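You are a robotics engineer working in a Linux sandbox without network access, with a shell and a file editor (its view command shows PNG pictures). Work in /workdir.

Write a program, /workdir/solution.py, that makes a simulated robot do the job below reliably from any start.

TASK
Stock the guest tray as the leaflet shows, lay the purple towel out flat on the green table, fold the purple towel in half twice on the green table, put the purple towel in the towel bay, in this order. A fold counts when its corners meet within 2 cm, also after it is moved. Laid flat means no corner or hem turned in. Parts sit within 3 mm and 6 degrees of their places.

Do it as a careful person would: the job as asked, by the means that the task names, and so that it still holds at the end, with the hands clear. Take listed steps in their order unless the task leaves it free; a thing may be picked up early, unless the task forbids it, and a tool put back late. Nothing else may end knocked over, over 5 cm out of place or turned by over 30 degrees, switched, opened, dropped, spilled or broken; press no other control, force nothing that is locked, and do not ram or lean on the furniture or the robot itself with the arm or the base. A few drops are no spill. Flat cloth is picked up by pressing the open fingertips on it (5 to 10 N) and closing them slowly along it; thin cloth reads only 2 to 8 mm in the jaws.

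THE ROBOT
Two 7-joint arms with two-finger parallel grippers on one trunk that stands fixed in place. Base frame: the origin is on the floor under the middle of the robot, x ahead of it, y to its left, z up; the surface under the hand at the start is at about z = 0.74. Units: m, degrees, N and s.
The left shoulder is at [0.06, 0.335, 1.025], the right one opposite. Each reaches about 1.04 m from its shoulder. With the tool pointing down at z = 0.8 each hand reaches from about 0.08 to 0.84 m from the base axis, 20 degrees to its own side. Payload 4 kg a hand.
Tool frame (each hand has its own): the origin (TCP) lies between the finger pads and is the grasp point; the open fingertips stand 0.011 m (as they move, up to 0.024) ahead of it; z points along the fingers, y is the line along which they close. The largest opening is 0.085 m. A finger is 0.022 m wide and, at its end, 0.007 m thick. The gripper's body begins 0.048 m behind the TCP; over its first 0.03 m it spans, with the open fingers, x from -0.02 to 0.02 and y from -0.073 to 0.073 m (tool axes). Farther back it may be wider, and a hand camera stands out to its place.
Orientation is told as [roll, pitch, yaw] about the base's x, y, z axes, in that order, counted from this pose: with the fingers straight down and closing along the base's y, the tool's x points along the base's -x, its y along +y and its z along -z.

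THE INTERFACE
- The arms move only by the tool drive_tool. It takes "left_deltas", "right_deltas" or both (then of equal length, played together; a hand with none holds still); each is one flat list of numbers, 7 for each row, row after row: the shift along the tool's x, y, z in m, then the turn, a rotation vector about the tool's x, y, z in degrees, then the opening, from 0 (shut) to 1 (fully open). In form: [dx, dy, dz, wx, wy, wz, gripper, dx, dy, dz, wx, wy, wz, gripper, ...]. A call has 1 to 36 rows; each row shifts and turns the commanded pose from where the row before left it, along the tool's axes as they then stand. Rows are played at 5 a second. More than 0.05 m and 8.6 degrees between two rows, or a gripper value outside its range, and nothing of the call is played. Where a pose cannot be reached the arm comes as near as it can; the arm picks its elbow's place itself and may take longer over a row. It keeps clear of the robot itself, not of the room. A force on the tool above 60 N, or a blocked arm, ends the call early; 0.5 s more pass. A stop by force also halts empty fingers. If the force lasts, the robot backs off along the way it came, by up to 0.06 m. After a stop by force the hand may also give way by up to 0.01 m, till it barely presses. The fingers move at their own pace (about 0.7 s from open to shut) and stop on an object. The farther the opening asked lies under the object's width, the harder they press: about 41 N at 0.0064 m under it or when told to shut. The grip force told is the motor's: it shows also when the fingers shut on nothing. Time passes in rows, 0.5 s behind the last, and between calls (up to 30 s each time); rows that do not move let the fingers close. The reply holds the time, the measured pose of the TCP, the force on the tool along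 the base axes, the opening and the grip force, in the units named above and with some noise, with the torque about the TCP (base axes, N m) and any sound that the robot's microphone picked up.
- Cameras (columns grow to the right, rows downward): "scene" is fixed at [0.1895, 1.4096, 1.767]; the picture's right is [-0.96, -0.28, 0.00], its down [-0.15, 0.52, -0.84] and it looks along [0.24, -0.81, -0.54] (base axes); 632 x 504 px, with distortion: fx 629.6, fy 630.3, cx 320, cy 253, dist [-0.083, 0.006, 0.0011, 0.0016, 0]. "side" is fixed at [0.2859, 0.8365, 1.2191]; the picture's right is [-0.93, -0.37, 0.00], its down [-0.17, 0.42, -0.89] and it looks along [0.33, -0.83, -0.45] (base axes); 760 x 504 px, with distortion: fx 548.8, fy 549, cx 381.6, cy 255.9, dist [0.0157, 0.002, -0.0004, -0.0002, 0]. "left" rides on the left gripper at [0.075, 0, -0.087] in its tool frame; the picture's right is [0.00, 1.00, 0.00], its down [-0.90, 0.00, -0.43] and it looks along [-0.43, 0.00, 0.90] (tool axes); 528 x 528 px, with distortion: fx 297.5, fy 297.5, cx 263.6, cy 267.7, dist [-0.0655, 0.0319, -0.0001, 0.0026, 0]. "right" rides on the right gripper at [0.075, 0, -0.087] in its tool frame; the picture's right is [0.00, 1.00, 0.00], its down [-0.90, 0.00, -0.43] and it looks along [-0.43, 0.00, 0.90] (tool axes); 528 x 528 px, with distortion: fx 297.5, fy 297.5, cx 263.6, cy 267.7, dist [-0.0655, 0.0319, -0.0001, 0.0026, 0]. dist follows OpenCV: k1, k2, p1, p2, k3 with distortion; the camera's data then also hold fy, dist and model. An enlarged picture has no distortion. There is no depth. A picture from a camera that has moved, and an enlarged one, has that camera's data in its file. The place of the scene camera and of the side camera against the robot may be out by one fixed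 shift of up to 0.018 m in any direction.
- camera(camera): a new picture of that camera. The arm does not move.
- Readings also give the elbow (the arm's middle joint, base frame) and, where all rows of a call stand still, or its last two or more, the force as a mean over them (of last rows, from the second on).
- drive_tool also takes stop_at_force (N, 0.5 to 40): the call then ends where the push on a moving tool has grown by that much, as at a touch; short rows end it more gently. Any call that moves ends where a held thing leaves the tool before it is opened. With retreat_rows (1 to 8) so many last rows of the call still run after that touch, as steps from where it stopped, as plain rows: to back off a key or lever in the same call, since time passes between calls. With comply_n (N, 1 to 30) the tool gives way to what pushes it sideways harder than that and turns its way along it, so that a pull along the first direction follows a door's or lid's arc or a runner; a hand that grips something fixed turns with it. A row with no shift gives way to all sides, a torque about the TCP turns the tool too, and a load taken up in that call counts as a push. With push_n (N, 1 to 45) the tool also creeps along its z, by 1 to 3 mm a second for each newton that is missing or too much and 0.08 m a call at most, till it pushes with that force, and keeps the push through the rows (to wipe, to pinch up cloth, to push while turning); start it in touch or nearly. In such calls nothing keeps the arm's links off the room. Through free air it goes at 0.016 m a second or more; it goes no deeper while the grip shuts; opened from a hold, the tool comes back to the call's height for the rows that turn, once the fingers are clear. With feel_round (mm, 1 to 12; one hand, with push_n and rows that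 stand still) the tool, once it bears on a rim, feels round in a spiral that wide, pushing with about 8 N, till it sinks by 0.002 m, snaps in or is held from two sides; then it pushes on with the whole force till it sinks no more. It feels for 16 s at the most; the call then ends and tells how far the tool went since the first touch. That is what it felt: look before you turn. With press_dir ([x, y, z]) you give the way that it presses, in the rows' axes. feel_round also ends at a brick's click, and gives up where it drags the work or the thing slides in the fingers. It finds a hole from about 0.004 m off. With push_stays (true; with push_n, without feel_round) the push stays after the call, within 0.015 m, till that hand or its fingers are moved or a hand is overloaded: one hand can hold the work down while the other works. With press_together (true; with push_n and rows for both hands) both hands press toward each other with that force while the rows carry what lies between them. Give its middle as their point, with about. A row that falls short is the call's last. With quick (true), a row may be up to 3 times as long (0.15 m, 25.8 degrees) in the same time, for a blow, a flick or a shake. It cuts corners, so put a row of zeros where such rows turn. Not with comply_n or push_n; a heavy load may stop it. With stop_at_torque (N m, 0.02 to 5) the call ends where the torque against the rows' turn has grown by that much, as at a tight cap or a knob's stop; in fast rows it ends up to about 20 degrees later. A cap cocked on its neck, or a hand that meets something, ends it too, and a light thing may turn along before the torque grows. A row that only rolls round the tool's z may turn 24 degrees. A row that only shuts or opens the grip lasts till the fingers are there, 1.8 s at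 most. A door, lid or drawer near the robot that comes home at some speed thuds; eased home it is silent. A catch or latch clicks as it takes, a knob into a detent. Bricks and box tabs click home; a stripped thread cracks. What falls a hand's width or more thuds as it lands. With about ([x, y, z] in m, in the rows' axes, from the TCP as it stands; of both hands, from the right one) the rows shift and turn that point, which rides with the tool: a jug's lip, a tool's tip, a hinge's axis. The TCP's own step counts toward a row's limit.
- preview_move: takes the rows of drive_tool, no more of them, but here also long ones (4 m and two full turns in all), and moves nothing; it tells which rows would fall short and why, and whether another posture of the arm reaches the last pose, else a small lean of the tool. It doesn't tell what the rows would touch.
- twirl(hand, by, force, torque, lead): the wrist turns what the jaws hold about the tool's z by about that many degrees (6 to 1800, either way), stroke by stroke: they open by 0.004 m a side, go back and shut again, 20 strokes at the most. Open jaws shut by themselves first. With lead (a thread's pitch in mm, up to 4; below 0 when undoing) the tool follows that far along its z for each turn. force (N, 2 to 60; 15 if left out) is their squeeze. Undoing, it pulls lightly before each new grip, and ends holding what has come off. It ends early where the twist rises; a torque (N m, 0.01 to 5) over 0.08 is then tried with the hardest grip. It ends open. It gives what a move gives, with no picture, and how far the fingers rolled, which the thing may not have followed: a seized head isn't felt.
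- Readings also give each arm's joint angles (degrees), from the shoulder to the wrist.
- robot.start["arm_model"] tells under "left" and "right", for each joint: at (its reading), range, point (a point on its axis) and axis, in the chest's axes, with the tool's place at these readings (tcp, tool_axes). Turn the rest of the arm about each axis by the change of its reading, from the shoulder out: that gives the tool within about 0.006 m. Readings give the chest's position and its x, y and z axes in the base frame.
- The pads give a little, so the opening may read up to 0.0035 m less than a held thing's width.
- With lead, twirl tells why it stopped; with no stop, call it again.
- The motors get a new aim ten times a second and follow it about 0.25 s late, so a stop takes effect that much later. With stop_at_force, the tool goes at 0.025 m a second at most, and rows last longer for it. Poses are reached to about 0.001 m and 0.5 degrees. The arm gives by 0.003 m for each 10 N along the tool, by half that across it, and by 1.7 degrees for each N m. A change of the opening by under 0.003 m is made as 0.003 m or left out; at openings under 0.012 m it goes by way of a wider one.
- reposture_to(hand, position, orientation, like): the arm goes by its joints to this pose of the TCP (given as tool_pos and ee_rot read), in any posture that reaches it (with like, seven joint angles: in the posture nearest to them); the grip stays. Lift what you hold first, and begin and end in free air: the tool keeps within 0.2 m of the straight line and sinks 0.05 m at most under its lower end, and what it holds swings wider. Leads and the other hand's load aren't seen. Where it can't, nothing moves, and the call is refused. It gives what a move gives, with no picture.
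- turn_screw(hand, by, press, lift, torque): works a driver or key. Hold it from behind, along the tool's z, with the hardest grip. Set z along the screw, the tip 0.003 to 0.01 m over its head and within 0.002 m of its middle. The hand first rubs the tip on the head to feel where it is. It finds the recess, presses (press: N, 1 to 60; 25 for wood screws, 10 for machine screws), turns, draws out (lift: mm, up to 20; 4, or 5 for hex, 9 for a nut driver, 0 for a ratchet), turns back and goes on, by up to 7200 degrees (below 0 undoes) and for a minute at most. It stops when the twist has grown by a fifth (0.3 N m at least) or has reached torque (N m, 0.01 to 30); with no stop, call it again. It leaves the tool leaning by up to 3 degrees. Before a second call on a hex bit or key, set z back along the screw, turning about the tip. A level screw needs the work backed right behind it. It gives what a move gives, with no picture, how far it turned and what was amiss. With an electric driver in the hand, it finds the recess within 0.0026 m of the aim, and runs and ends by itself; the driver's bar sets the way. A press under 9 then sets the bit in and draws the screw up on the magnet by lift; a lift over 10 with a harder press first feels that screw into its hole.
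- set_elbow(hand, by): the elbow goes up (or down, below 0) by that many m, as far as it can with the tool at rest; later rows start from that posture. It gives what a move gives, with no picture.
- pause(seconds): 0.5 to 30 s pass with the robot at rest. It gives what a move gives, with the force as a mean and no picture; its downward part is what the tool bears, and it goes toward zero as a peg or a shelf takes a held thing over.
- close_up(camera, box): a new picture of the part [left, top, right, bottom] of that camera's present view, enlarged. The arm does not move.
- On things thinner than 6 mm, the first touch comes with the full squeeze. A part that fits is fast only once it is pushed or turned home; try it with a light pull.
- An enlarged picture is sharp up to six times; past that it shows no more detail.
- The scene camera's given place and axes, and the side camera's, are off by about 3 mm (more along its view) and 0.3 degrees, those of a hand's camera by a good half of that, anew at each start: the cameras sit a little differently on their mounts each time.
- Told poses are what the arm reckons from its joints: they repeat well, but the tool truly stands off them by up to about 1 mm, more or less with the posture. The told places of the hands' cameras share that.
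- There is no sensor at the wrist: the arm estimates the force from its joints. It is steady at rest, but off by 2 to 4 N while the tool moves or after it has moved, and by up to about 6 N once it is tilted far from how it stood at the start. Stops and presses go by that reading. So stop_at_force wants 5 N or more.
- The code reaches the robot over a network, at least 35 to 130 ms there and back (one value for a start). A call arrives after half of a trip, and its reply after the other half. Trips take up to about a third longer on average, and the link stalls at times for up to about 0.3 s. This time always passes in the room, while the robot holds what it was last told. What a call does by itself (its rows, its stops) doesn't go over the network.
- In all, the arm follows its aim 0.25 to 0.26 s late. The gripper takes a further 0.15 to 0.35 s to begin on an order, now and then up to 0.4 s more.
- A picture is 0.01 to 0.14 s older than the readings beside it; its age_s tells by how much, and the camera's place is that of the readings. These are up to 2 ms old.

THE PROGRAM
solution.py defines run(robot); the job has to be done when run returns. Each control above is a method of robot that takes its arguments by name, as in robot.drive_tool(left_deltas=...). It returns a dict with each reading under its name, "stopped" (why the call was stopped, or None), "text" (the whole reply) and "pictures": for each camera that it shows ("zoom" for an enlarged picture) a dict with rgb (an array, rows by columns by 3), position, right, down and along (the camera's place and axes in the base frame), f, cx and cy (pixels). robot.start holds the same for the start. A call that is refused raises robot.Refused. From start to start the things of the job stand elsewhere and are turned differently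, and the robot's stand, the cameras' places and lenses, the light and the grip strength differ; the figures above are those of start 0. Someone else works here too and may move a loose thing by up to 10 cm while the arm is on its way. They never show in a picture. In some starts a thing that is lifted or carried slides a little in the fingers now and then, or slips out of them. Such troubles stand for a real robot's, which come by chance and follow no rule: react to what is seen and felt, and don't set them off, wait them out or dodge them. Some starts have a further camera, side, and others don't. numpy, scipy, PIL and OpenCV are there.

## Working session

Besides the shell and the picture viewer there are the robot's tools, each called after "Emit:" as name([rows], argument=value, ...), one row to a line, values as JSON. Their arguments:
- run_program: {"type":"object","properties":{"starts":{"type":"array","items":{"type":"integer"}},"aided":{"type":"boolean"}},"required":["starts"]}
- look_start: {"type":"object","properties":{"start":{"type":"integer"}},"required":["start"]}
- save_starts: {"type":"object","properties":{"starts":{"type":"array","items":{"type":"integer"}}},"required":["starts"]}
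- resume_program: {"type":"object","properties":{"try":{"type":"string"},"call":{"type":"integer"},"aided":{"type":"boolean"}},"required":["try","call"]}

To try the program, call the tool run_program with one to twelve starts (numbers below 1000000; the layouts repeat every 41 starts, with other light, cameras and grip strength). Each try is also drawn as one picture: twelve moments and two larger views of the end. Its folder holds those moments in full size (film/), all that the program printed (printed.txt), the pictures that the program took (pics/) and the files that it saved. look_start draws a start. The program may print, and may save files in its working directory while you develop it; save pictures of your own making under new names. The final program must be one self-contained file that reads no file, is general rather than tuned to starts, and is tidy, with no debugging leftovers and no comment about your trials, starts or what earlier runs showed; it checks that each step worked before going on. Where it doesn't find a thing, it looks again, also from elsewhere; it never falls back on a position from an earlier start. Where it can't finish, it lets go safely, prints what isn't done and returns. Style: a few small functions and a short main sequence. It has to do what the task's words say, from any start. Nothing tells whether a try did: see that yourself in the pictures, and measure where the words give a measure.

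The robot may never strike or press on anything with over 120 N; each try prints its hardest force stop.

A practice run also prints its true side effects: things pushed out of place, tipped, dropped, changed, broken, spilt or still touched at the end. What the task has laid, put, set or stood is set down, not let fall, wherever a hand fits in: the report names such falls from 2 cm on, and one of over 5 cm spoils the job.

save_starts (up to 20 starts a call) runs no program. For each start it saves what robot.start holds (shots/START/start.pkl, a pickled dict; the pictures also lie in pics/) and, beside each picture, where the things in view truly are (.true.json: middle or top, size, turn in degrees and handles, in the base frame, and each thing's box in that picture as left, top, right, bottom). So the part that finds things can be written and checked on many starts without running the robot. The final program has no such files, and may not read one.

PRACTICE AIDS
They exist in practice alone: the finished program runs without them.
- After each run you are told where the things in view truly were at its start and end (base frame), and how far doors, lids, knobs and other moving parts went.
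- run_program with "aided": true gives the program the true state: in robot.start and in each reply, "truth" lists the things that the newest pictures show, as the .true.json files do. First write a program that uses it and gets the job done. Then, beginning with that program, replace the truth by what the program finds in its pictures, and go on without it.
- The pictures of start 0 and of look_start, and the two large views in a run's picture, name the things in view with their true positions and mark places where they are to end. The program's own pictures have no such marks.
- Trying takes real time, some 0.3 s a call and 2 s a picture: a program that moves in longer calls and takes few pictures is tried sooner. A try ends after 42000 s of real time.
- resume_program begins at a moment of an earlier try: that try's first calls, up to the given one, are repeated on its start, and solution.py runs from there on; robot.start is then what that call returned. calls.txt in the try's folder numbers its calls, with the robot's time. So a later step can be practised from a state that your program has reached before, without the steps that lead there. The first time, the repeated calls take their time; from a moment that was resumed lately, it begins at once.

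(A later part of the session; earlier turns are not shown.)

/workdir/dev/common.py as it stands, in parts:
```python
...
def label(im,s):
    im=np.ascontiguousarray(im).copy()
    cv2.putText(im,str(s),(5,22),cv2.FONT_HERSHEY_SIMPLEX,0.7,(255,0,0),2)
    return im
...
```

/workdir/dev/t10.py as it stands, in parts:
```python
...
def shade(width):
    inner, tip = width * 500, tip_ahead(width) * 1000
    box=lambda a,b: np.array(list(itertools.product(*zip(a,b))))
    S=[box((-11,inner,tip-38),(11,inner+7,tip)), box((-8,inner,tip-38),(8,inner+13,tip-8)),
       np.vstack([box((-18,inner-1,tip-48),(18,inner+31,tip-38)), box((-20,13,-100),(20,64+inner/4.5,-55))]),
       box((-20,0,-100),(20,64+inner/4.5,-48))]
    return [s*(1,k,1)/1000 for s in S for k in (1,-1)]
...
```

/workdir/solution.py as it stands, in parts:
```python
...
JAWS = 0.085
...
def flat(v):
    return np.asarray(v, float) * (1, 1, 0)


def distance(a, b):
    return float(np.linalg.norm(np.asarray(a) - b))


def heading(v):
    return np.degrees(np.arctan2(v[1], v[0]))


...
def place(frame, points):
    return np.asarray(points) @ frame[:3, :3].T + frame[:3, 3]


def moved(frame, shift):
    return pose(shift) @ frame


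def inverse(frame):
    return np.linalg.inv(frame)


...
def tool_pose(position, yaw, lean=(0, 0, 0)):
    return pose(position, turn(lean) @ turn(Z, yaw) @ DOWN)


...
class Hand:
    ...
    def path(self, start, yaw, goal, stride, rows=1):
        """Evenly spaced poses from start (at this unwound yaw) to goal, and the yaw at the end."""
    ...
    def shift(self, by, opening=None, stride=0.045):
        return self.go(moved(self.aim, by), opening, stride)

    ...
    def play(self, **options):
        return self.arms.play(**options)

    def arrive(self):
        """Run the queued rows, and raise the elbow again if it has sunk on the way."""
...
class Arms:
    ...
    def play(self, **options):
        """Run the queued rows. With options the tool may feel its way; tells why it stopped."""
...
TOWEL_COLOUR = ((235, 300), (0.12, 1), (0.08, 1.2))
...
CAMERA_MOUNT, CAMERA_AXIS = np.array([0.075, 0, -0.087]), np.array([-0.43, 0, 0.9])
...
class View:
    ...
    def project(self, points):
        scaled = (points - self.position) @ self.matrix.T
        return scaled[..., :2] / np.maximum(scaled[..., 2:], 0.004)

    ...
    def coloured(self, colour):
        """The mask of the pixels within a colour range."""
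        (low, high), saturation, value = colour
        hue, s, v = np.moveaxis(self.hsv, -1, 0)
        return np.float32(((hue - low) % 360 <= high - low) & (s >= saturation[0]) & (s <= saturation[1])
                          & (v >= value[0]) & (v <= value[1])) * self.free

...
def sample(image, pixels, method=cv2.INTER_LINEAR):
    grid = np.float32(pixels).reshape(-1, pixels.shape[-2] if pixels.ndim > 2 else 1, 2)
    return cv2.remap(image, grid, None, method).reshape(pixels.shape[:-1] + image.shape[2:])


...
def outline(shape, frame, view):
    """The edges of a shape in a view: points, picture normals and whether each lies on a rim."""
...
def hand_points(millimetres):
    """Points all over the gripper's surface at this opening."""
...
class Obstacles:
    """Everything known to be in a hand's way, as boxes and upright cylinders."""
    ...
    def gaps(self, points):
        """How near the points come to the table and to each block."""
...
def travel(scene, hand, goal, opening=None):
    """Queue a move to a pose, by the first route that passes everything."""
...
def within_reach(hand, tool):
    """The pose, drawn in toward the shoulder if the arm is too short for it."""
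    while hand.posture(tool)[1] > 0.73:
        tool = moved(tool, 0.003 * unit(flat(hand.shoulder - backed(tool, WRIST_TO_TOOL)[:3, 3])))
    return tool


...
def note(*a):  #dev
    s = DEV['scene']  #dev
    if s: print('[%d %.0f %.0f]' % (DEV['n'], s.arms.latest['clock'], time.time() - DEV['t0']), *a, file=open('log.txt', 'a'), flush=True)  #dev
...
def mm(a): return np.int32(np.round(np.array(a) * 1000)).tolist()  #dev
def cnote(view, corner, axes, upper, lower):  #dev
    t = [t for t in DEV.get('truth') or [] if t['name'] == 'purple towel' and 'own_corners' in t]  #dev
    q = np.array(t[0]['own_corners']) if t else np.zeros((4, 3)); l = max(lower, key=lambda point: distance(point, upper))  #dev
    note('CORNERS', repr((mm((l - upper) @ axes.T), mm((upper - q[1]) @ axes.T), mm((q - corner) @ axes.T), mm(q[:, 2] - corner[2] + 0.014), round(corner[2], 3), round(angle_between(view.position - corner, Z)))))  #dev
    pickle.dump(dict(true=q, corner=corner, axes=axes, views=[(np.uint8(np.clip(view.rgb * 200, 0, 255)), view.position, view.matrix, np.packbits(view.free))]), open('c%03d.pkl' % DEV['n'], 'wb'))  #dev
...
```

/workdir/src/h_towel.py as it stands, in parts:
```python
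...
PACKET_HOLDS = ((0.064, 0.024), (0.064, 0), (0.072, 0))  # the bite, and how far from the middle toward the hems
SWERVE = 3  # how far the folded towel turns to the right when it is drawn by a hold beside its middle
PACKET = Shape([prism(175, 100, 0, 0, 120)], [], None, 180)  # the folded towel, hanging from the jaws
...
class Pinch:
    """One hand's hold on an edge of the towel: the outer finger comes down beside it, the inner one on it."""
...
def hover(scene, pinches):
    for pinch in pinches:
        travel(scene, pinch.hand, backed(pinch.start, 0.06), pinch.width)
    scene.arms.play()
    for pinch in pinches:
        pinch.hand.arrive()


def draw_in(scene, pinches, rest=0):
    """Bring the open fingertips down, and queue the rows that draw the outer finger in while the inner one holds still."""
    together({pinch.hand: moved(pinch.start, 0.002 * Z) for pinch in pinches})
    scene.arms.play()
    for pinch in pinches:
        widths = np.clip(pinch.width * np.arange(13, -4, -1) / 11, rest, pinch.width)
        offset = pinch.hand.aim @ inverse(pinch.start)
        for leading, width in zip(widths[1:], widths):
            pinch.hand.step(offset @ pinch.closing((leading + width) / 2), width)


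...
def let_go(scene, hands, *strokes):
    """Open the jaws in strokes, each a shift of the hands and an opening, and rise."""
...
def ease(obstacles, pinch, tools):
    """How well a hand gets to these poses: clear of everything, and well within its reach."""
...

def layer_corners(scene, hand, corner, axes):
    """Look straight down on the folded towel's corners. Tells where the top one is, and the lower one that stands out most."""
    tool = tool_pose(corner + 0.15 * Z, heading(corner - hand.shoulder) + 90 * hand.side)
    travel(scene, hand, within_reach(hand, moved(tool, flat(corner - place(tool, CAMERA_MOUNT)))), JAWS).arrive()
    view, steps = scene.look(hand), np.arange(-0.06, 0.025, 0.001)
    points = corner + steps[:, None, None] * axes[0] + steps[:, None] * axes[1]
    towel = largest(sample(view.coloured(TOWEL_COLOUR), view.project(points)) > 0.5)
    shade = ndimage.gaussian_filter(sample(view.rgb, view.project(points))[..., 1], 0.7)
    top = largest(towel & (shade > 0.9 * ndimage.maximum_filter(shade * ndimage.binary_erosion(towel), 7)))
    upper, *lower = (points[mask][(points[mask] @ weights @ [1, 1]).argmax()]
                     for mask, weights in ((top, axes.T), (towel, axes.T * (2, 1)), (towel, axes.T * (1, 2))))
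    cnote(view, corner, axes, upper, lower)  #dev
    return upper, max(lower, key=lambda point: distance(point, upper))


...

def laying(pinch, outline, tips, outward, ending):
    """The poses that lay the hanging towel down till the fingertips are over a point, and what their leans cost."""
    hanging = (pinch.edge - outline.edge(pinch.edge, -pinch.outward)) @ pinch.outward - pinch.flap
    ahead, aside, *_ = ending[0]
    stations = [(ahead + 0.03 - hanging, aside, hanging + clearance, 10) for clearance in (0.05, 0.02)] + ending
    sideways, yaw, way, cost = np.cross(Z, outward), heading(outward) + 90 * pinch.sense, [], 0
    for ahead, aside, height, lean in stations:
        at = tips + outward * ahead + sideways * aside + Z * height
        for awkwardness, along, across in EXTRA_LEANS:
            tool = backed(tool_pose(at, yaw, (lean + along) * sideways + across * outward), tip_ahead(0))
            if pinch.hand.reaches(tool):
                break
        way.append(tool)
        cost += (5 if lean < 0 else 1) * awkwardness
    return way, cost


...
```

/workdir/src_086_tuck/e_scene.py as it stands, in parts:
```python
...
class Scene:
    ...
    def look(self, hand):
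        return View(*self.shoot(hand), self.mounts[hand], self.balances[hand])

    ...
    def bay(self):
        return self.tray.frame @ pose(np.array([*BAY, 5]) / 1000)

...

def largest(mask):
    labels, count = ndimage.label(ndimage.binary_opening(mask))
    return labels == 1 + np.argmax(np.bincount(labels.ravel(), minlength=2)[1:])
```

```bash
cd /workdir/dev && cat > /tmp/e.py <<'EOF'
from sub import *
F='/workdir/src/h_towel.py'
import re
s=open(F).read()
a=s.index('def layer_corners('); b=s.index('def laying(')
new='''def top_layer(towel, shade):
    """The part of the folded towel that its top layer covers, up to the dark line at its edge. Rows run toward the open end."""
    bright = towel & (shade > 0.9 * ndimage.maximum_filter(shade * ndimage.binary_erosion(towel), 7))
    inner, outer = (largest(bright, np.exp(sign * np.indices(towel.shape)[0] / 15)) for sign in (-1, 1))
    grey = cv2.cvtColor(np.uint8(np.clip(150 * shade / shade[towel].mean(), 0, 255)), cv2.COLOR_GRAY2BGR)
    return cv2.watershed(grey, np.int32(np.where(inner, 1, 2 * (outer | ~towel)))) == 1


def layer_corners(scene, hand, corner, axes):
    """Look straight down on the folded towel's corners. Tells where the top one is, and the lower one that stands out most."""
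    tool = tool_pose(corner + 0.15 * Z, heading(corner - hand.shoulder) + 90 * hand.side)
    travel(scene, hand, within_reach(hand, moved(tool, flat(corner - place(tool, CAMERA_MOUNT)))), JAWS).arrive()
    view, steps = scene.look(hand), np.arange(-0.08, 0.025, 0.001)
    points = corner + steps[:, None, None] * axes[0] + steps[:, None] * axes[1]
    towel = largest(sample(view.coloured(TOWEL_COLOUR), view.project(points)) > 0.5)
    top = top_layer(towel, ndimage.gaussian_filter(sample(view.rgb, view.project(points))[..., 1], 0.7))
    upper, *lower = (points[mask][(points[mask] @ weights @ [1, 1]).argmax()]
                     for mask, weights in ((top, axes.T), (towel, axes.T * (2, 1)), (towel, axes.T * (1, 2))))
    cnote(view, corner, axes, upper, lower)  #dev
    return upper, max(lower, key=lambda point: distance(point, upper))


def tug(scene, pinch, pull):
    """Nip the top layer lightly, draw it along, and let it go in the air, where its edge can spring flat."""
    hover(scene, [pinch])
    draw_in(scene, [pinch], NIP, still_rows=0)
    pinch.hand.shift(0.012 * Z, stride=0.006).shift(pull + 0.004 * Z, stride=0.008)
    let_go(scene, [pinch.hand], (0.024 * pinch.outward - 0.005 * Z, 0.056))


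def even_corners(scene, outline, open_end):
    """Tug at the top layer of the stowed towel for as long as its corner falls far short of a lower one."""
    hand, axes, floor = scene.arms.right, np.array([open_end, np.cross(open_end, Z)]), scene.bay[2, 3]
    corner = flat(max(outline.corners, key=lambda corner: corner @ axes.sum(0))) + Z * (floor + 0.014)
    upper, lower = layer_corners(scene, hand, corner, axes)
    for _ in range(4):
        if distance(upper, lower) < MISMATCH:
            return
        outward, along = sorted(axes, key=lambda axis: (upper - lower) @ axis)
        edge, obstacles = flat(upper - 0.02 * along) + Z * (floor + 0.02), Obstacles(scene)
        pull = (lower - upper) * (1 - 0.003 / distance(upper, lower))
        options = [Pinch(hand, edge, outward, sense, 0.046, 0) for sense in (1, -1)]
        room, pinch = max(((ease(obstacles, option, [option.start, moved(option.start, pull + 0.016 * Z)]), option)
                           for option in options), key=by_score)
        note('TUG', mm(pull @ axes.T), round(room, 4), mm(obstacles.gaps(place(pinch.start, hand_points(46)))), mm(place(inverse(scene.bay), upper)))  #dev
        if room <= 0:
            break
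        tug(scene, pinch, pull)
        upper, lower = layer_corners(scene, hand, corner, axes)
    if distance(upper, lower) >= MISMATCH:
        print(f'Not done: the corners of the folded towel lie about {1000 * distance(upper, lower):.0f} mm apart')


'''
s=s[:a]+new+s[b:]
s=s.replace('''def draw_in(scene, pinches, rest=0):''','''def draw_in(scene, pinches, rest=0, still_rows=3):''')
s=s.replace("np.arange(13, -4, -1) / 11","np.arange(13, -1 - still_rows, -1) / 11")
s=s.replace("SWERVE = 3 ","MISMATCH = 0.022  # corners that look this far apart do not meet; the top layer's rounded edge makes them look farther\nNIP = 0.009  # the opening that holds the top layer lightly\nSWERVE = 3 ")
open(F,'w').write(s)
E='/workdir/src/e_scene.py'
s=open(E).read()
s=s.replace('''def largest(mask):
    labels, count = ndimage.label(ndimage.binary_opening(mask))
    return labels == 1 + np.argmax(np.bincount(labels.ravel(), minlength=2)[1:])''','''def largest(mask, weights=1):
    labels, _ = ndimage.label(ndimage.binary_opening(mask))
    return labels == 1 + np.argmax(np.bincount(labels.ravel(), (mask * weights).ravel(), minlength=2)[1:])''')
open(E,'w').write(s)
EOF
cp /tmp/e.py e099.py && python3 e099.py && cd .. && grep -n "VAR" src/*.py | grep -v '#dev$'; grep -n "largest(" src/*.py; ./build.sh final && awk 'length>130' solution.py | wc -l && cp solution.py final_099.py && cp -r src src_099
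```

```text
src/e_scene.py:150:            hull = cv2.convexHull(cv2.findNonZero(np.uint8(largest(green))))
src/e_scene.py:153:        self.towel = largest(np.where(seen, purple, self.towel) & self.table)
src/e_scene.py:229:def largest(mask, weights=1):
src/h_towel.py:127:    patch = largest(overhead(views, [view.coloured(TOWEL_COLOUR) for view in views], points) > 0.6)
src/h_towel.py:354:    inner, outer = (largest(bright, np.exp(sign * np.indices(towel.shape)[0] / 15)) for sign in (-1, 1))
src/h_towel.py:365:    towel = largest(sample(view.coloured(TOWEL_COLOUR), view.project(points)) > 0.5)
2074 solution.py
0
```

```bash
cd /workdir/dev && python3 - <<'EOF'
from sub import *
F='/workdir/src/h_towel.py'
s=open(F).read()
a='''    let_go(scene, [pinch.hand], (0.024 * pinch.outward - 0.005 * Z, 0.056))
'''
b='''    for part in (1 / 3, 2 / 3, 1):
        pinch.hand.shift(0.008 * pinch.outward - 0.0015 * Z, NIP + (0.056 - NIP) * part)
    pinch.hand.shift(0 * Z).shift(0.06 * Z, stride=0.015).play()
'''
assert a in s
open(F,'w').write(s.replace(a,b))
EOF
cd .. && ./build.sh final && cp solution.py final_099.py && rm -rf src_099 && cp -r src src_099 && grep -n "note\|#dev\|VAR\|DEV" solution.py | head; python3 - <<'EOF'
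import sys; sys.path.insert(0,'/workdir'); sys.path.insert(0,'/workdir/dev')
import solution as S, lc2
lc2.ev(S.top_layer)
EOF
```

```text
2076 solution.py
top_layer {} bad 4 of 145 over 3 mean [-1.7 -1.2] sd [1.9 1.2]
```

Emit:
run_program(starts=[1165,1207,1249,1046,1088,1214,1095,1312,1313,1314,1315,1316], aided=false)

```text
start 1165: the program ran to its end; ended at 657 s after 320 calls; force stops 0; side effects: none; picture: runs/099_start1165/film.png
truly, at the start (base frame, m): guest tray middle [0.616, -0.494, 0.753], turned -85.0 degrees; green rinsing cup middle [0.605, 0.265, 0.784], turned -89.0 degrees; green cup lid middle [0.515, 0.263, 0.761], turned -89.0 degrees; shampoo bottle middle [0.688, 0.152, 0.79], turned -89.0 degrees; body wash bottle middle [0.618, 0.151, 0.79], turned -89.0 degrees; white soap dish middle [0.422, 0.217, 0.756], turned 45.0 degrees; yellow soap bar middle [0.455, 0.11, 0.759], turned -96.0 degrees; toothbrush box middle [0.69, 0.287, 0.827], turned -89.0 degrees; toothbrush box middle [0.691, 0.227, 0.827], turned -89.0 degrees; purple towel middle [0.588, -0.148, 0.754], its own corners [[0.7, -0.011, 0.743], [0.449, 0.006, 0.744], [0.488, -0.283, 0.743], [0.691, -0.31, 0.758]], 63% lying open; green table top [0.77, -0.15, 0.74], turned -90.0 degrees; towel bay top [0.547, -0.5, 0.745], turned -85.0 degrees
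truly, at the end (base frame, m): guest tray middle [0.616, -0.494, 0.753], turned -85.0 degrees; green rinsing cup middle [0.746, -0.421, 0.791], turned -136.0 degrees; green cup lid middle [0.746, -0.422, 0.836], turned -112.0 degrees; shampoo bottle middle [0.683, -0.503, 0.788], turned -86.0 degrees; body wash bottle middle [0.688, -0.564, 0.788], turned -87.0 degrees; white soap dish middle [0.678, -0.431, 0.769], turned -86.0 degrees; yellow soap bar middle [0.678, -0.431, 0.776], turned -85.0 degrees; toothbrush box middle [0.758, -0.495, 0.825], turned -85.0 degrees; toothbrush box middle [0.764, -0.555, 0.825], turned -85.0 degrees; purple towel middle [0.541, -0.497, 0.758], its own corners [[0.475, -0.582, 0.759], [0.474, -0.581, 0.765], [0.473, -0.578, 0.748], [0.474, -0.582, 0.753]], 27% lying open; green table top [0.77, -0.15, 0.74], turned -90.0 degrees; towel bay top [0.547, -0.5, 0.745], turned -85.0 degrees; grey parts board middle [0.571, 0.21, 0.753], turned -89.0 degrees

start 1207: the program ran to its end; ended at 926 s after 499 calls; force stops 0; side effects: none; picture: runs/099_start1207/film.png
truly, at the start (base frame, m): guest tray middle [0.663, -0.374, 0.753], turned -19.0 degrees; green rinsing cup middle [0.62, 0.43, 0.784], turned -95.0 degrees; green cup lid middle [0.53, 0.438, 0.761], turned -95.0 degrees; shampoo bottle middle [0.689, 0.308, 0.79], turned -95.0 degrees; body wash bottle middle [0.464, 0.324, 0.79], turned 55.0 degrees; white soap dish middle [0.449, 0.475, 0.756], turned 178.0 degrees; yellow soap bar middle [0.541, 0.336, 0.759], turned -95.0 degrees; toothbrush box middle [0.706, 0.442, 0.827], turned -95.0 degrees; toothbrush box middle [0.701, 0.383, 0.827], turned -95.0 degrees; purple towel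 middle [0.591, 0.07, 0.754], its own corners [[0.755, 0.138, 0.743], [0.542, 0.272, 0.744], [0.439, -0.001, 0.743], [0.605, -0.121, 0.758]], 63% lying open; green table top [0.77, 0.05, 0.74], turned -90.0 degrees; towel bay top [0.64, -0.44, 0.745], turned -19.0 degrees; grey parts board middle [0.58, 0.378, 0.753], turned -95.0 degrees
truly, at the end (base frame, m): guest tray middle [0.662, -0.374, 0.753], turned -19.0 degrees; green rinsing cup middle [0.647, -0.227, 0.791], turned -96.0 degrees; green cup lid middle [0.648, -0.226, 0.836], turned -97.0 degrees; shampoo bottle middle [0.696, -0.316, 0.788], turned -18.0 degrees; body wash bottle middle [0.756, -0.335, 0.788], turned -18.0 degrees; white soap dish middle [0.628, -0.293, 0.769], turned 161.0 degrees; yellow soap bar middle [0.628, -0.293, 0.776], turned -18.0 degrees; toothbrush box middle [0.72, -0.243, 0.825], turned -19.0 degrees; toothbrush box middle [0.776, -0.262, 0.825], turned 161.0 degrees; purple towel middle [0.639, -0.442, 0.759], its own corners [[0.539, -0.48, 0.758], [0.539, -0.482, 0.764], [0.54, -0.477, 0.748], [0.54, -0.483, 0.752]], 26% lying open; green table top [0.77, 0.05, 0.74], turned -90.0 degrees; towel bay top [0.64, -0.44, 0.745], turned -19.0 degrees; grey parts board middle [0.58, 0.378, 0.753], turned -95.0 degrees
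Trouble: the shampoo does not sit in its place
Trouble: the shampoo would not go into its seat
Trouble: the shampoo does not sit in its place

start 1249: the program ran to its end; ended at 619 s after 317 calls; force stops 0; side effects: none; picture: runs/099_start1249/film.png
truly, at the start (base frame, m): guest tray middle [0.534, -0.404, 0.753], turned -90.0 degrees; green rinsing cup middle [0.569, 0.312, 0.784], turned -100.0 degrees; green cup lid middle [0.48, 0.328, 0.761], turned -100.0 degrees; shampoo bottle middle [0.39, 0.343, 0.79], turned 48.0 degrees; body wash bottle middle [0.559, 0.197, 0.79], turned -100.0 degrees; white soap dish middle [0.357, 0.247, 0.754], turned -65.0 degrees; yellow soap bar middle [0.483, 0.226, 0.759], turned -100.0 degrees; toothbrush box middle [0.656, 0.318, 0.827], turned -100.0 degrees; toothbrush box middle [0.646, 0.258, 0.827], turned -100.0 degrees; purple towel middle [0.532, -0.054, 0.754], its own corners [[0.672, 0.054, 0.743], [0.433, 0.129, 0.744], [0.404, -0.162, 0.743], [0.595, -0.235, 0.758]], 63% lying open; green table top [0.72, -0.05, 0.74], turned -90.0 degrees; towel bay top [0.464, -0.404, 0.745], turned -90.0 degrees; grey parts board middle [0.525, 0.264, 0.753], turned -100.0 degrees; leaflet middle [0.865, -0.123, 0.873], turned -84.0 degrees
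truly, at the end (base frame, m): guest tray middle [0.534, -0.404, 0.753], turned -90.0 degrees; green rinsing cup middle [0.669, -0.342, 0.791], turned -155.0 degrees; green cup lid middle [0.669, -0.342, 0.836], turned -164.0 degrees; shampoo bottle middle [0.6, -0.418, 0.788], turned -88.0 degrees; body wash bottle middle [0.6, -0.479, 0.788], turned -91.0 degrees; white soap dish middle [0.601, -0.346, 0.769], turned -90.0 degrees; yellow soap bar middle [0.601, -0.346, 0.776], turned -90.0 degrees; toothbrush box middle [0.677, -0.475, 0.825], turned -90.0 degrees; toothbrush box middle [0.676, -0.416, 0.825], turned -90.0 degrees; purple towel middle [0.459, -0.404, 0.758], its own corners [[0.384, -0.481, 0.757], [0.379, -0.476, 0.766], [0.386, -0.476, 0.748], [0.389, -0.484, 0.752]], 26% lying open; green table top [0.72, -0.05, 0.74], turned -90.0 degrees; towel bay top [0.464, -0.404, 0.745], turned -90.0 degrees; grey parts board middle [0.525, 0.264, 0.753], turned -100.0 degrees
truly, parts that move: brown carton left bottom flap turns from 90 (shut) to 0 (open) degrees: 0 at the start, 0 to 0 on the way, 0 at the end; brown carton front bottom flap turns from 90 (shut) to 0 (open) degrees: 0 at the start, 0 to 0 on the way, 0 at the end; brown carton back bottom flap turns from 90 (shut) to 0 (open) degrees: 0 at the start, 0 to 0 on the way, 0 at the end; brown carton right bottom flap turns from 90 (shut) to 0 (open) degrees: -0 at the start, -0 to -0 on the way, -0 at the end

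start 1046: the program ran to its end; ended at 662 s after 308 calls; force stops 0; side effects: none; picture: runs/099_start1046/film.png
truly, at the start (base frame, m): guest tray middle [0.656, -0.427, 0.753], turned -40.0 degrees; green rinsing cup middle [0.609, 0.399, 0.784], turned -94.0 degrees; green cup lid middle [0.519, 0.405, 0.761], turned -94.0 degrees; shampoo bottle middle [0.441, 0.27, 0.79], turned 14.0 degrees; body wash bottle middle [0.454, 0.411, 0.79], turned 168.0 degrees; white soap dish middle [0.404, 0.348, 0.754], turned 180.0 degrees; yellow soap bar middle [0.533, 0.304, 0.759], turned -94.0 degrees; toothbrush box middle [0.695, 0.414, 0.827], turned -94.0 degrees; toothbrush box middle [0.692, 0.354, 0.827], turned -94.0 degrees; purple towel middle [0.626, 0.025, 0.754], its own corners [[0.754, 0.147, 0.743], [0.508, 0.196, 0.744], [0.51, -0.095, 0.743], [0.707, -0.148, 0.758]], 63% lying open; green table top [0.77, 0.0, 0.74], turned -90.0 degrees; towel bay top [0.611, -0.48, 0.745], turned -40.0 degrees; grey parts board middle [0.571, 0.346, 0.753], turned -94.0 degrees
truly, at the end (base frame, m): guest tray middle [0.656, -0.427, 0.753], turned -40.0 degrees; green rinsing cup middle [0.696, -0.284, 0.791], turned -107.0 degrees; green cup lid middle [0.696, -0.284, 0.836], turned -105.0 degrees; shampoo bottle middle [0.709, -0.385, 0.788], turned -41.0 degrees; body wash bottle middle [0.756, -0.425, 0.788], turned -41.0 degrees; white soap dish middle [0.655, -0.338, 0.769], turned 140.0 degrees; yellow soap bar middle [0.654, -0.339, 0.776], turned -40.0 degrees; toothbrush box middle [0.757, -0.327, 0.825], turned -40.0 degrees; toothbrush box middle [0.803, -0.365, 0.825], turned 140.0 degrees; purple towel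 middle [0.611, -0.485, 0.76], its own corners [[0.621, -0.592, 0.759], [0.614, -0.594, 0.764], [0.62, -0.587, 0.748], [0.624, -0.591, 0.753]], 27% lying open; green table top [0.77, 0.0, 0.74], turned -90.0 degrees; towel bay top [0.61, -0.48, 0.745], turned -40.0 degrees; grey parts board middle [0.571, 0.346, 0.753], turned -94.0 degrees
truly, parts that move: brown carton left bottom flap turns from 90 (shut) to 0 (open) degrees: 0 at the start, 0 to 0 on the way, 0 at the end; brown carton front bottom flap turns from 90 (shut) to 0 (open) degrees: 0 at the start, 0 to 0 on the way, 0 at the end; brown carton right bottom flap turns from 90 (shut) to 0 (open) degrees: -0 at the start, -0 to -0 on the way, -0 at the end; brown carton back bottom flap turns from 90 (shut) to 0 (open) degrees: 0 at the start, 0 to 0 on the way, 0 at the end

start 1088: the program ran to its end; ended at 761 s after 378 calls; force stops 0; side effects: none; picture: runs/099_start1088/film.png
truly, at the start (base frame, m): guest tray middle [0.551, -0.539, 0.753], turned -63.0 degrees; green rinsing cup middle [0.513, 0.298, 0.784], turned -95.0 degrees; green cup lid middle [0.424, 0.306, 0.761], turned -95.0 degrees; shampoo bottle middle [0.359, 0.235, 0.79], turned 139.0 degrees; body wash bottle middle [0.513, 0.183, 0.79], turned -95.0 degrees; white soap dish middle [0.337, 0.149, 0.755], turned -58.0 degrees; yellow soap bar middle [0.435, 0.205, 0.759], turned -95.0 degrees; toothbrush box middle [0.6, 0.31, 0.827], turned -95.0 degrees; toothbrush box middle [0.594, 0.251, 0.827], turned -95.0 degrees; purple towel middle [0.511, -0.099, 0.754], its own corners [[0.647, 0.015, 0.743], [0.403, 0.078, 0.744], [0.388, -0.213, 0.743], [0.583, -0.277, 0.758]], 63% lying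 open; green table top [0.67, -0.1, 0.74], turned -90.0 degrees; towel bay top [0.489, -0.571, 0.745], turned -63.0 degrees; grey parts board middle [0.474, 0.247, 0.753], turned -95.0 degrees
truly, at the end (base frame, m): guest tray middle [0.551, -0.539, 0.753], turned -63.0 degrees; green rinsing cup middle [0.644, -0.423, 0.791], turned -119.0 degrees; green cup lid middle [0.643, -0.423, 0.836], turned -112.0 degrees; shampoo bottle middle [0.616, -0.522, 0.788], turned -62.0 degrees; body wash bottle middle [0.644, -0.576, 0.788], turned -62.0 degrees; white soap dish middle [0.583, -0.457, 0.769], turned -63.0 degrees; yellow soap bar middle [0.584, -0.458, 0.776], turned 117.0 degrees; toothbrush box middle [0.711, -0.538, 0.825], turned 117.0 degrees; toothbrush box middle [0.684, -0.485, 0.825], turned -63.0 degrees; purple towel middle [0.484, -0.574, 0.76], its own corners [[0.414, -0.52, 0.759], [0.394, -0.532, 0.77], [0.384, -0.533, 0.748], [0.387, -0.531, 0.754]], 26% lying open; green table top [0.67, -0.1, 0.74], turned -90.0 degrees; towel bay top [0.489, -0.571, 0.745], turned -63.0 degrees; grey parts board middle [0.474, 0.247, 0.753], turned -95.0 degrees
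Trouble: stopped in row 8 (left hand): the held thing left the tool; the commanded pose is now the measured one

start 1214: the program ran to its end; ended at 581 s after 295 calls; force stops 0; side effects: none; picture: runs/099_start1214/film.png
truly, at the start (base frame, m): guest tray middle [0.48, -0.554, 0.753], turned -26.0 degrees; green rinsing cup middle [0.492, 0.217, 0.784], turned -94.0 degrees; green cup lid middle [0.402, 0.224, 0.761], turned -94.0 degrees; shampoo bottle middle [0.563, 0.096, 0.79], turned -94.0 degrees; body wash bottle middle [0.494, 0.102, 0.79], turned -94.0 degrees; white soap dish middle [0.322, 0.13, 0.756], turned -51.0 degrees; yellow soap bar middle [0.324, 0.252, 0.759], turned -52.0 degrees; toothbrush box middle [0.578, 0.231, 0.827], turned -94.0 degrees; toothbrush box middle [0.574, 0.171, 0.827], turned -94.0 degrees; purple towel middle [0.532, -0.125, 0.754], its own corners [[0.665, -0.008, 0.743], [0.42, 0.05, 0.744], [0.412, -0.242, 0.743], [0.607, -0.302, 0.758]], 62% lying open; green table top [0.67, -0.15, 0.74], turned -90.0 degrees; towel bay top [0.45, -0.617, 0.745], turned -26.0 degrees; grey parts board middle [0.453, 0.165, 0.753], turned -94.0 degrees
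truly, at the end (base frame, m): guest tray middle [0.481, -0.554, 0.753], turned -25.0 degrees; green rinsing cup middle [0.483, -0.406, 0.791], turned -100.0 degrees; green cup lid middle [0.483, -0.406, 0.836], turned -103.0 degrees; shampoo bottle middle [0.522, -0.5, 0.788], turned -24.0 degrees; body wash bottle middle [0.577, -0.527, 0.788], turned -25.0 degrees; white soap dish middle [0.456, -0.469, 0.769], turned -26.0 degrees; yellow soap bar middle [0.457, -0.47, 0.776], turned -26.0 degrees; toothbrush box middle [0.553, -0.431, 0.825], turned -25.0 degrees; toothbrush box middle [0.606, -0.457, 0.825], turned -25.0 degrees; purple towel middle [0.444, -0.617, 0.759], its own corners [[0.347, -0.663, 0.759], [0.345, -0.657, 0.768], [0.349, -0.657, 0.748], [0.344, -0.661, 0.753]], 26% lying open; green table top [0.67, -0.15, 0.74], turned -90.0 degrees; towel bay top [0.451, -0.617, 0.745], turned -25.0 degrees; grey parts board middle [0.453, 0.165, 0.753], turned -94.0 degrees
truly, parts that move: brown carton left bottom flap turns from 90 (shut) to 0 (open) degrees: 0 at the start, 0 to 0 on the way, 0 at the end; brown carton front bottom flap turns from 90 (shut) to 0 (open) degrees: 0 at the start, 0 to 0 on the way, 0 at the end; brown carton back bottom flap turns from 90 (shut) to 0 (open) degrees: 0 at the start, 0 to 0 on the way, 0 at the end; brown carton right bottom flap turns from 90 (shut) to 0 (open) degrees: -0 at the start, -0 to -0 on the way, -0 at the end

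start 1095: the program ran to its end; ended at 744 s after 399 calls; force stops 0; side effects: none; picture: runs/099_start1095/film.png
truly, at the start (base frame, m): guest tray middle [0.461, -0.354, 0.753], turned 20.0 degrees; green rinsing cup middle [0.483, 0.431, 0.784], turned -80.0 degrees; green cup lid middle [0.394, 0.416, 0.761], turned -80.0 degrees; shampoo bottle middle [0.581, 0.331, 0.79], turned -80.0 degrees; body wash bottle middle [0.512, 0.319, 0.79], turned -80.0 degrees; white soap dish middle [0.308, 0.445, 0.756], turned -72.0 degrees; yellow soap bar middle [0.43, 0.321, 0.759], turned -80.0 degrees; toothbrush box middle [0.563, 0.465, 0.827], turned -80.0 degrees; toothbrush box middle [0.573, 0.406, 0.827], turned -80.0 degrees; purple towel middle [0.486, 0.049, 0.754], its own corners [[0.629, 0.153, 0.743], [0.392, 0.234, 0.744], [0.355, -0.055, 0.743], [0.544, -0.134, 0.758]], 63% lying open; green table top [0.67, 0.05, 0.74], turned -90.0 degrees; towel bay top [0.485, -0.42, 0.745], turned 20.0 degrees; grey parts board middle [0.457, 0.371, 0.753], turned -80.0 degrees; leaflet middle [0.807, -0.011, 0.873], turned -106.0 degrees
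truly, at the end (base frame, m): guest tray middle [0.463, -0.354, 0.753], turned 20.0 degrees; green rinsing cup middle [0.359, -0.249, 0.791], turned -89.0 degrees; green cup lid middle [0.359, -0.248, 0.836], turned -88.0 degrees; shampoo bottle middle [0.454, -0.287, 0.788], turned 21.0 degrees; body wash bottle middle [0.511, -0.267, 0.788], turned 18.0 degrees; white soap dish middle [0.385, -0.312, 0.769], turned 20.0 degrees; yellow soap bar middle [0.387, -0.313, 0.776], turned -160.0 degrees; toothbrush box middle [0.426, -0.217, 0.825], turned -160.0 degrees; toothbrush box middle [0.481, -0.196, 0.825], turned -160.0 degrees; purple towel middle [0.486, 0.049, 0.754], its own corners [[0.629, 0.153, 0.743], [0.392, 0.234, 0.744], [0.355, -0.055, 0.743], [0.543, -0.134, 0.758]], 63% lying open; green table top [0.67, 0.05, 0.74], turned -90.0 degrees; towel bay top [0.487, -0.42, 0.745], turned 20.0 degrees; grey parts board middle [0.457, 0.371, 0.753], turned -80.0 degrees
truly, parts that move: brown carton left bottom flap turns from 90 (shut) to 0 (open) degrees: 0 at the start, 0 to 0 on the way, 0 at the end; brown carton front bottom flap turns from 90 (shut) to 0 (open) degrees: 0 at the start, 0 to 0 on the way, 0 at the end; brown carton back bottom flap turns from 90 (shut) to 0 (open) degrees: 0 at the start, 0 to 0 on the way, 0 at the end
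Trouble: the cup does not sit in its place
Trouble: the right hand fell short
Trouble: the right hand fell short
Trouble: the right hand fell short
Trouble: the right hand fell short
Stopped (too many attempts). Not done: lay the towel flat and fold it; fold the towel again; put the towel in the bay

start 1312: the program ran to its end; ended at 617 s after 312 calls; force stops 0; side effects: none; picture: runs/099_start1312/film.png
truly, at the start (base frame, m): guest tray middle [0.596, -0.404, 0.753], turned 20.0 degrees; green rinsing cup middle [0.565, 0.404, 0.784], turned -92.0 degrees; green cup lid middle [0.408, 0.394, 0.761], turned 3.0 degrees; shampoo bottle middle [0.641, 0.286, 0.79], turned -92.0 degrees; body wash bottle middle [0.571, 0.289, 0.79], turned -92.0 degrees; white soap dish middle [0.366, 0.254, 0.755], turned 50.0 degrees; yellow soap bar middle [0.492, 0.306, 0.759], turned -92.0 degrees; toothbrush box middle [0.651, 0.421, 0.827], turned -92.0 degrees; toothbrush box middle [0.649, 0.361, 0.827], turned -92.0 degrees; purple towel middle [0.604, 0.005, 0.754], its own corners [[0.731, 0.129, 0.743], [0.484, 0.175, 0.744], [0.489, -0.117, 0.743], [0.687, -0.168, 0.758]], 62% lying open; green table top [0.72, 0.0, 0.74], turned -90.0 degrees; towel bay top [0.619, -0.47, 0.745], turned 20.0 degrees; grey parts board middle [0.529, 0.35, 0.753], turned -92.0 degrees
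truly, at the end (base frame, m): guest tray middle [0.596, -0.404, 0.753], turned 19.0 degrees; green rinsing cup middle [0.493, -0.298, 0.791], turned -109.0 degrees; green cup lid middle [0.493, -0.297, 0.836], turned -5.0 degrees; shampoo bottle middle [0.587, -0.338, 0.788], turned 20.0 degrees; body wash bottle middle [0.647, -0.316, 0.788], turned 20.0 degrees; white soap dish middle [0.519, -0.361, 0.769], turned 20.0 degrees; yellow soap bar middle [0.52, -0.361, 0.776], turned -161.0 degrees; toothbrush box middle [0.616, -0.245, 0.825], turned -161.0 degrees; toothbrush box middle [0.56, -0.266, 0.825], turned -161.0 degrees; purple towel middle [0.615, -0.472, 0.762], its own corners [[0.564, -0.567, 0.759], [0.564, -0.561, 0.765], [0.564, -0.563, 0.748], [0.565, -0.565, 0.753]], 25% lying open; green table top [0.72, 0.0, 0.74], turned -90.0 degrees; towel bay top [0.62, -0.47, 0.745], turned 19.0 degrees; grey parts board middle [0.529, 0.35, 0.753], turned -92.0 degrees
truly, parts that move: brown carton front bottom flap turns from 90 (shut) to 0 (open) degrees: 0 at the start, 0 to 0 on the way, 0 at the end; brown carton back bottom flap turns from 90 (shut) to 0 (open) degrees: 0 at the start, 0 to 0 on the way, 0 at the end

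start 1313: the program ran to its end; ended at 627 s after 317 calls; force stops 0; side effects: none; picture: runs/099_start1313/film.png
truly, at the start (base frame, m): guest tray middle [0.641, -0.495, 0.753], turned 103.0 degrees; green rinsing cup middle [0.298, 0.28, 0.781], turned -123.0 degrees; green cup lid middle [0.416, 0.291, 0.761], turned -88.0 degrees; shampoo bottle middle [0.59, 0.182, 0.79], turned -88.0 degrees; body wash bottle middle [0.52, 0.179, 0.79], turned -88.0 degrees; white soap dish middle [0.368, 0.175, 0.756], turned 95.0 degrees; yellow soap bar middle [0.44, 0.192, 0.759], turned -88.0 degrees; toothbrush box middle [0.591, 0.317, 0.827], turned -88.0 degrees; toothbrush box middle [0.593, 0.257, 0.827], turned -88.0 degrees; purple towel middle [0.511, -0.099, 0.754], its own corners [[0.647, 0.015, 0.743], [0.403, 0.078, 0.744], [0.388, -0.213, 0.743], [0.583, -0.277, 0.758]], 63% lying open; green table top [0.67, -0.1, 0.74], turned -90.0 degrees; towel bay top [0.709, -0.48, 0.745], turned 103.0 degrees; grey parts board middle [0.473, 0.238, 0.753], turned -88.0 degrees
truly, at the end (base frame, m): guest tray middle [0.641, -0.495, 0.753], turned 103.0 degrees; green rinsing cup middle [0.523, -0.584, 0.791], turned -123.0 degrees; green cup lid middle [0.524, -0.584, 0.836], turned -86.0 degrees; shampoo bottle middle [0.573, -0.497, 0.788], turned 103.0 degrees; body wash bottle middle [0.559, -0.435, 0.788], turned 102.0 degrees; white soap dish middle [0.589, -0.566, 0.769], turned 103.0 degrees; yellow soap bar middle [0.59, -0.566, 0.776], turned -77.0 degrees; toothbrush box middle [0.487, -0.456, 0.825], turned -77.0 degrees; toothbrush box middle [0.5, -0.514, 0.825], turned -77.0 degrees; purple towel middle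 [0.705, -0.479, 0.759], its own corners [[0.65, -0.571, 0.759], [0.662, -0.572, 0.77], [0.646, -0.569, 0.748], [0.653, -0.575, 0.754]], 27% lying open; green table top [0.67, -0.1, 0.74], turned -90.0 degrees; towel bay top [0.709, -0.48, 0.745], turned 103.0 degrees; grey parts board middle [0.473, 0.238, 0.753], turned -88.0 degrees

start 1314: the program ran to its end; ended at 591 s after 310 calls; force stops 0; side effects: none; picture: runs/099_start1314/film.png
truly, at the start (base frame, m): guest tray middle [0.523, -0.495, 0.753], turned -97.0 degrees; green rinsing cup middle [0.317, 0.295, 0.784], turned -155.0 degrees; green cup lid middle [0.405, 0.251, 0.761], turned -93.0 degrees; shampoo bottle middle [0.569, 0.128, 0.79], turned -93.0 degrees; body wash bottle middle [0.499, 0.132, 0.79], turned -93.0 degrees; white soap dish middle [0.34, 0.154, 0.756], turned -93.0 degrees; yellow soap bar middle [0.42, 0.15, 0.759], turned -93.0 degrees; toothbrush box middle [0.58, 0.263, 0.827], turned -93.0 degrees; toothbrush box middle [0.578, 0.203, 0.827], turned -93.0 degrees; purple towel middle [0.531, -0.154, 0.754], its own corners [[0.681, -0.061, 0.743], [0.449, 0.036, 0.744], [0.393, -0.25, 0.743], [0.577, -0.341, 0.758]], 63% lying open; green table top [0.67, -0.15, 0.74], turned -90.0 degrees; towel bay top [0.453, -0.487, 0.745], turned -97.0 degrees; grey parts board middle [0.457, 0.194, 0.753], turned -93.0 degrees; leaflet middle [0.827, -0.117, 0.873], turned -83.0 degrees
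truly, at the end (base frame, m): guest tray middle [0.522, -0.495, 0.753], turned -97.0 degrees; green rinsing cup middle [0.664, -0.45, 0.791], turned 152.0 degrees; green cup lid middle [0.664, -0.45, 0.836], turned -149.0 degrees; shampoo bottle middle [0.587, -0.517, 0.788], turned -95.0 degrees; body wash bottle middle [0.579, -0.579, 0.788], turned -98.0 degrees; white soap dish middle [0.594, -0.446, 0.769], turned -97.0 degrees; yellow soap bar middle [0.596, -0.446, 0.776], turned -97.0 degrees; toothbrush box middle [0.662, -0.525, 0.825], turned -97.0 degrees; toothbrush box middle [0.655, -0.583, 0.825], turned -97.0 degrees; purple towel middle [0.447, -0.494, 0.759], its own corners [[0.361, -0.56, 0.759], [0.36, -0.556, 0.764], [0.365, -0.563, 0.748], [0.366, -0.563, 0.754]], 27% lying open; green table top [0.67, -0.15, 0.74], turned -90.0 degrees; towel bay top [0.453, -0.487, 0.745], turned -97.0 degrees; grey parts board middle [0.457, 0.194, 0.753], turned -93.0 degrees

start 1315: the program ran to its end; ended at 675 s after 340 calls; force stops 0; side effects: none; picture: runs/099_start1315/film.png
truly, at the start (base frame, m): guest tray middle [0.574, -0.545, 0.753], turned -109.0 degrees; green rinsing cup middle [0.505, 0.255, 0.784], turned -90.0 degrees; green cup lid middle [0.304, 0.27, 0.758], turned 15.0 degrees; shampoo bottle middle [0.585, 0.14, 0.79], turned -90.0 degrees; body wash bottle middle [0.515, 0.14, 0.79], turned -90.0 degrees; white soap dish middle [0.3, 0.095, 0.754], turned 1.0 degrees; yellow soap bar middle [0.435, 0.155, 0.759], turned -90.0 degrees; toothbrush box middle [0.59, 0.275, 0.827], turned -90.0 degrees; toothbrush box middle [0.59, 0.215, 0.827], turned -90.0 degrees; purple towel middle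 [0.488, -0.156, 0.754], its own corners [[0.626, -0.046, 0.743], [0.385, 0.024, 0.744], [0.362, -0.267, 0.743], [0.555, -0.336, 0.758]], 62% lying open; green table top [0.67, -0.15, 0.74], turned -90.0 degrees; towel bay top [0.507, -0.522, 0.745], turned -109.0 degrees; grey parts board middle [0.47, 0.2, 0.753], turned -90.0 degrees; leaflet middle [0.837, -0.137, 0.873], turned -91.0 degrees
truly, at the end (base frame, m): guest tray middle [0.574, -0.545, 0.753], turned -109.0 degrees; green rinsing cup middle [0.72, -0.529, 0.791], turned -98.0 degrees; green cup lid middle [0.721, -0.529, 0.836], turned 15.0 degrees; shampoo bottle middle [0.631, -0.58, 0.788], turned -109.0 degrees; body wash bottle middle [0.611, -0.638, 0.788], turned -109.0 degrees; white soap dish middle [0.655, -0.511, 0.769], turned 71.0 degrees; yellow soap bar middle [0.655, -0.511, 0.776], turned -109.0 degrees; toothbrush box middle [0.704, -0.602, 0.825], turned -109.0 degrees; toothbrush box middle [0.684, -0.658, 0.825], turned -109.0 degrees; purple towel middle [0.504, -0.518, 0.76], its own corners [[0.409, -0.558, 0.759], [0.411, -0.565, 0.765], [0.408, -0.564, 0.748], [0.41, -0.57, 0.755]], 26% lying open; green table top [0.67, -0.15, 0.74], turned -90.0 degrees; towel bay top [0.507, -0.522, 0.745], turned -109.0 degrees; grey parts board middle [0.47, 0.2, 0.753], turned -90.0 degrees
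Trouble: stopped in row 6 (right hand): the held thing left the tool; the commanded pose is now the measured one
Trouble: stopped in row 24 (left hand): the held thing left the tool; the commanded pose is now the measured one

start 1316: the program ran to its end; ended at 672 s after 322 calls; force stops 0; side effects: none; picture: runs/099_start1316/film.png
truly, at the start (base frame, m): guest tray middle [0.621, -0.445, 0.753], turned -69.0 degrees; green rinsing cup middle [0.562, 0.339, 0.784], turned -90.0 degrees; green cup lid middle [0.472, 0.338, 0.761], turned -90.0 degrees; shampoo bottle middle [0.642, 0.224, 0.79], turned -90.0 degrees; body wash bottle middle [0.572, 0.224, 0.79], turned -90.0 degrees; white soap dish middle [0.364, 0.195, 0.754], turned -160.0 degrees; yellow soap bar middle [0.492, 0.238, 0.759], turned -90.0 degrees; toothbrush box middle [0.647, 0.359, 0.827], turned -90.0 degrees; toothbrush box middle [0.647, 0.299, 0.827], turned -90.0 degrees; purple towel middle [0.604, -0.063, 0.754], its own corners [[0.746, 0.042, 0.743], [0.507, 0.121, 0.744], [0.474, -0.17, 0.743], [0.664, -0.246, 0.758]], 63% lying open; green table top [0.72, -0.05, 0.74], turned -90.0 degrees; towel bay top [0.556, -0.47, 0.745], turned -69.0 degrees; grey parts board middle [0.527, 0.283, 0.753], turned -90.0 degrees
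truly, at the end (base frame, m): guest tray middle [0.621, -0.445, 0.753], turned -69.0 degrees; green rinsing cup middle [0.725, -0.34, 0.791], turned -113.0 degrees; green cup lid middle [0.725, -0.339, 0.836], turned -118.0 degrees; shampoo bottle middle [0.688, -0.434, 0.788], turned -69.0 degrees; body wash bottle middle [0.71, -0.492, 0.788], turned -69.0 degrees; white soap dish middle [0.662, -0.366, 0.769], turned 111.0 degrees; yellow soap bar middle [0.661, -0.367, 0.776], turned -69.0 degrees; toothbrush box middle [0.757, -0.405, 0.825], turned -69.0 degrees; toothbrush box middle [0.779, -0.461, 0.825], turned 111.0 degrees; purple towel middle [0.549, -0.469, 0.758], its own corners [[0.504, -0.568, 0.759], [0.506, -0.564, 0.765], [0.504, -0.562, 0.748], [0.508, -0.572, 0.753]], 27% lying open; green table top [0.72, -0.05, 0.74], turned -90.0 degrees; towel bay top [0.555, -0.47, 0.745], turned -69.0 degrees; grey parts board middle [0.527, 0.283, 0.753], turned -90.0 degrees
truly, parts that move: brown carton left bottom flap turns from 90 (shut) to 0 (open) degrees: 0 at the start, 0 to 0 on the way, 0 at the end; brown carton front bottom flap turns from 90 (shut) to 0 (open) degrees: 0 at the start, 0 to 0 on the way, 0 at the end; brown carton back bottom flap turns from 90 (shut) to 0 (open) degrees: 0 at the start, 0 to 0 on the way, 0 at the end; brown carton right bottom flap turns from 90 (shut) to 0 (open) degrees: -0 at the start, -0 to -0 on the way, -0 at the end
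```

```bash
cd /workdir && ls runs/099_start1095 && cat runs/099_start1095/printed.txt && tail -75 runs/099_start1095/calls.txt | cut -c1-220
```

```text
calls.txt
film
film.png
pics
printed.txt
solution.py
Trouble: the cup does not sit in its place
Trouble: the right hand fell short
Trouble: the right hand fell short
Trouble: the right hand fell short
Trouble: the right hand fell short
Stopped (too many attempts). Not done: lay the towel flat and fold it; fold the towel again; put the towel in the bay
325 633.7 s drive_tool
326 637.1 s set_elbow
327 640.2 s drive_tool
328 642.1 s drive_tool
329 642.1 s camera
330 642.2 s camera
331 644.9 s drive_tool
332 647.2 s drive_tool
333 647.3 s camera
334 647.3 s camera
335 649.1 s drive_tool
336 651.0 s drive_tool
337 651.0 s camera
338 651.1 s camera
339 655.2 s drive_tool
340 655.2 s camera
341 655.3 s camera
342 658.1 s drive_tool
343 659.0 s drive_tool
344 660.3 s drive_tool
345 661.3 s set_elbow
346 662.4 s drive_tool
347 663.6 s drive_tool
348 665.9 s drive_tool
349 668.0 s set_elbow
350 671.5 s drive_tool
351 674.8 s set_elbow
352 677.3 s drive_tool
353 679.9 s drive_tool
354 679.9 s camera
355 680.0 s camera
356 682.1 s drive_tool
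357 684.2 s drive_tool
358 684.2 s camera
359 684.3 s camera
360 686.2 s drive_tool
361 687.9 s drive_tool
362 688.0 s camera
363 688.0 s camera
364 691.5 s drive_tool
365 691.5 s camera
366 691.6 s camera
367 694.2 s drive_tool
368 695.3 s drive_tool
369 696.5 s drive_tool
370 697.4 s set_elbow
371 698.6 s drive_tool
372 699.7 s drive_tool
373 701.9 s drive_tool
374 705.3 s drive_tool
375 708.7 s set_elbow
376 710.6 s drive_tool
377 713.0 s drive_tool
378 713.0 s camera
379 713.0 s camera
380 715.7 s drive_tool
381 718.0 s drive_tool
382 718.1 s camera
383 718.1 s camera
384 719.9 s drive_tool
385 721.6 s drive_tool
386 721.6 s camera
387 721.7 s camera
388 725.3 s drive_tool
389 725.4 s camera
390 725.4 s camera
391 728.3 s drive_tool
392 729.5 s drive_tool
393 731.4 s drive_tool
394 732.3 s set_elbow
395 733.5 s drive_tool
396 734.6 s drive_tool
397 736.8 s drive_tool
398 740.2 s drive_tool
399 743.7 s set_elbow
```

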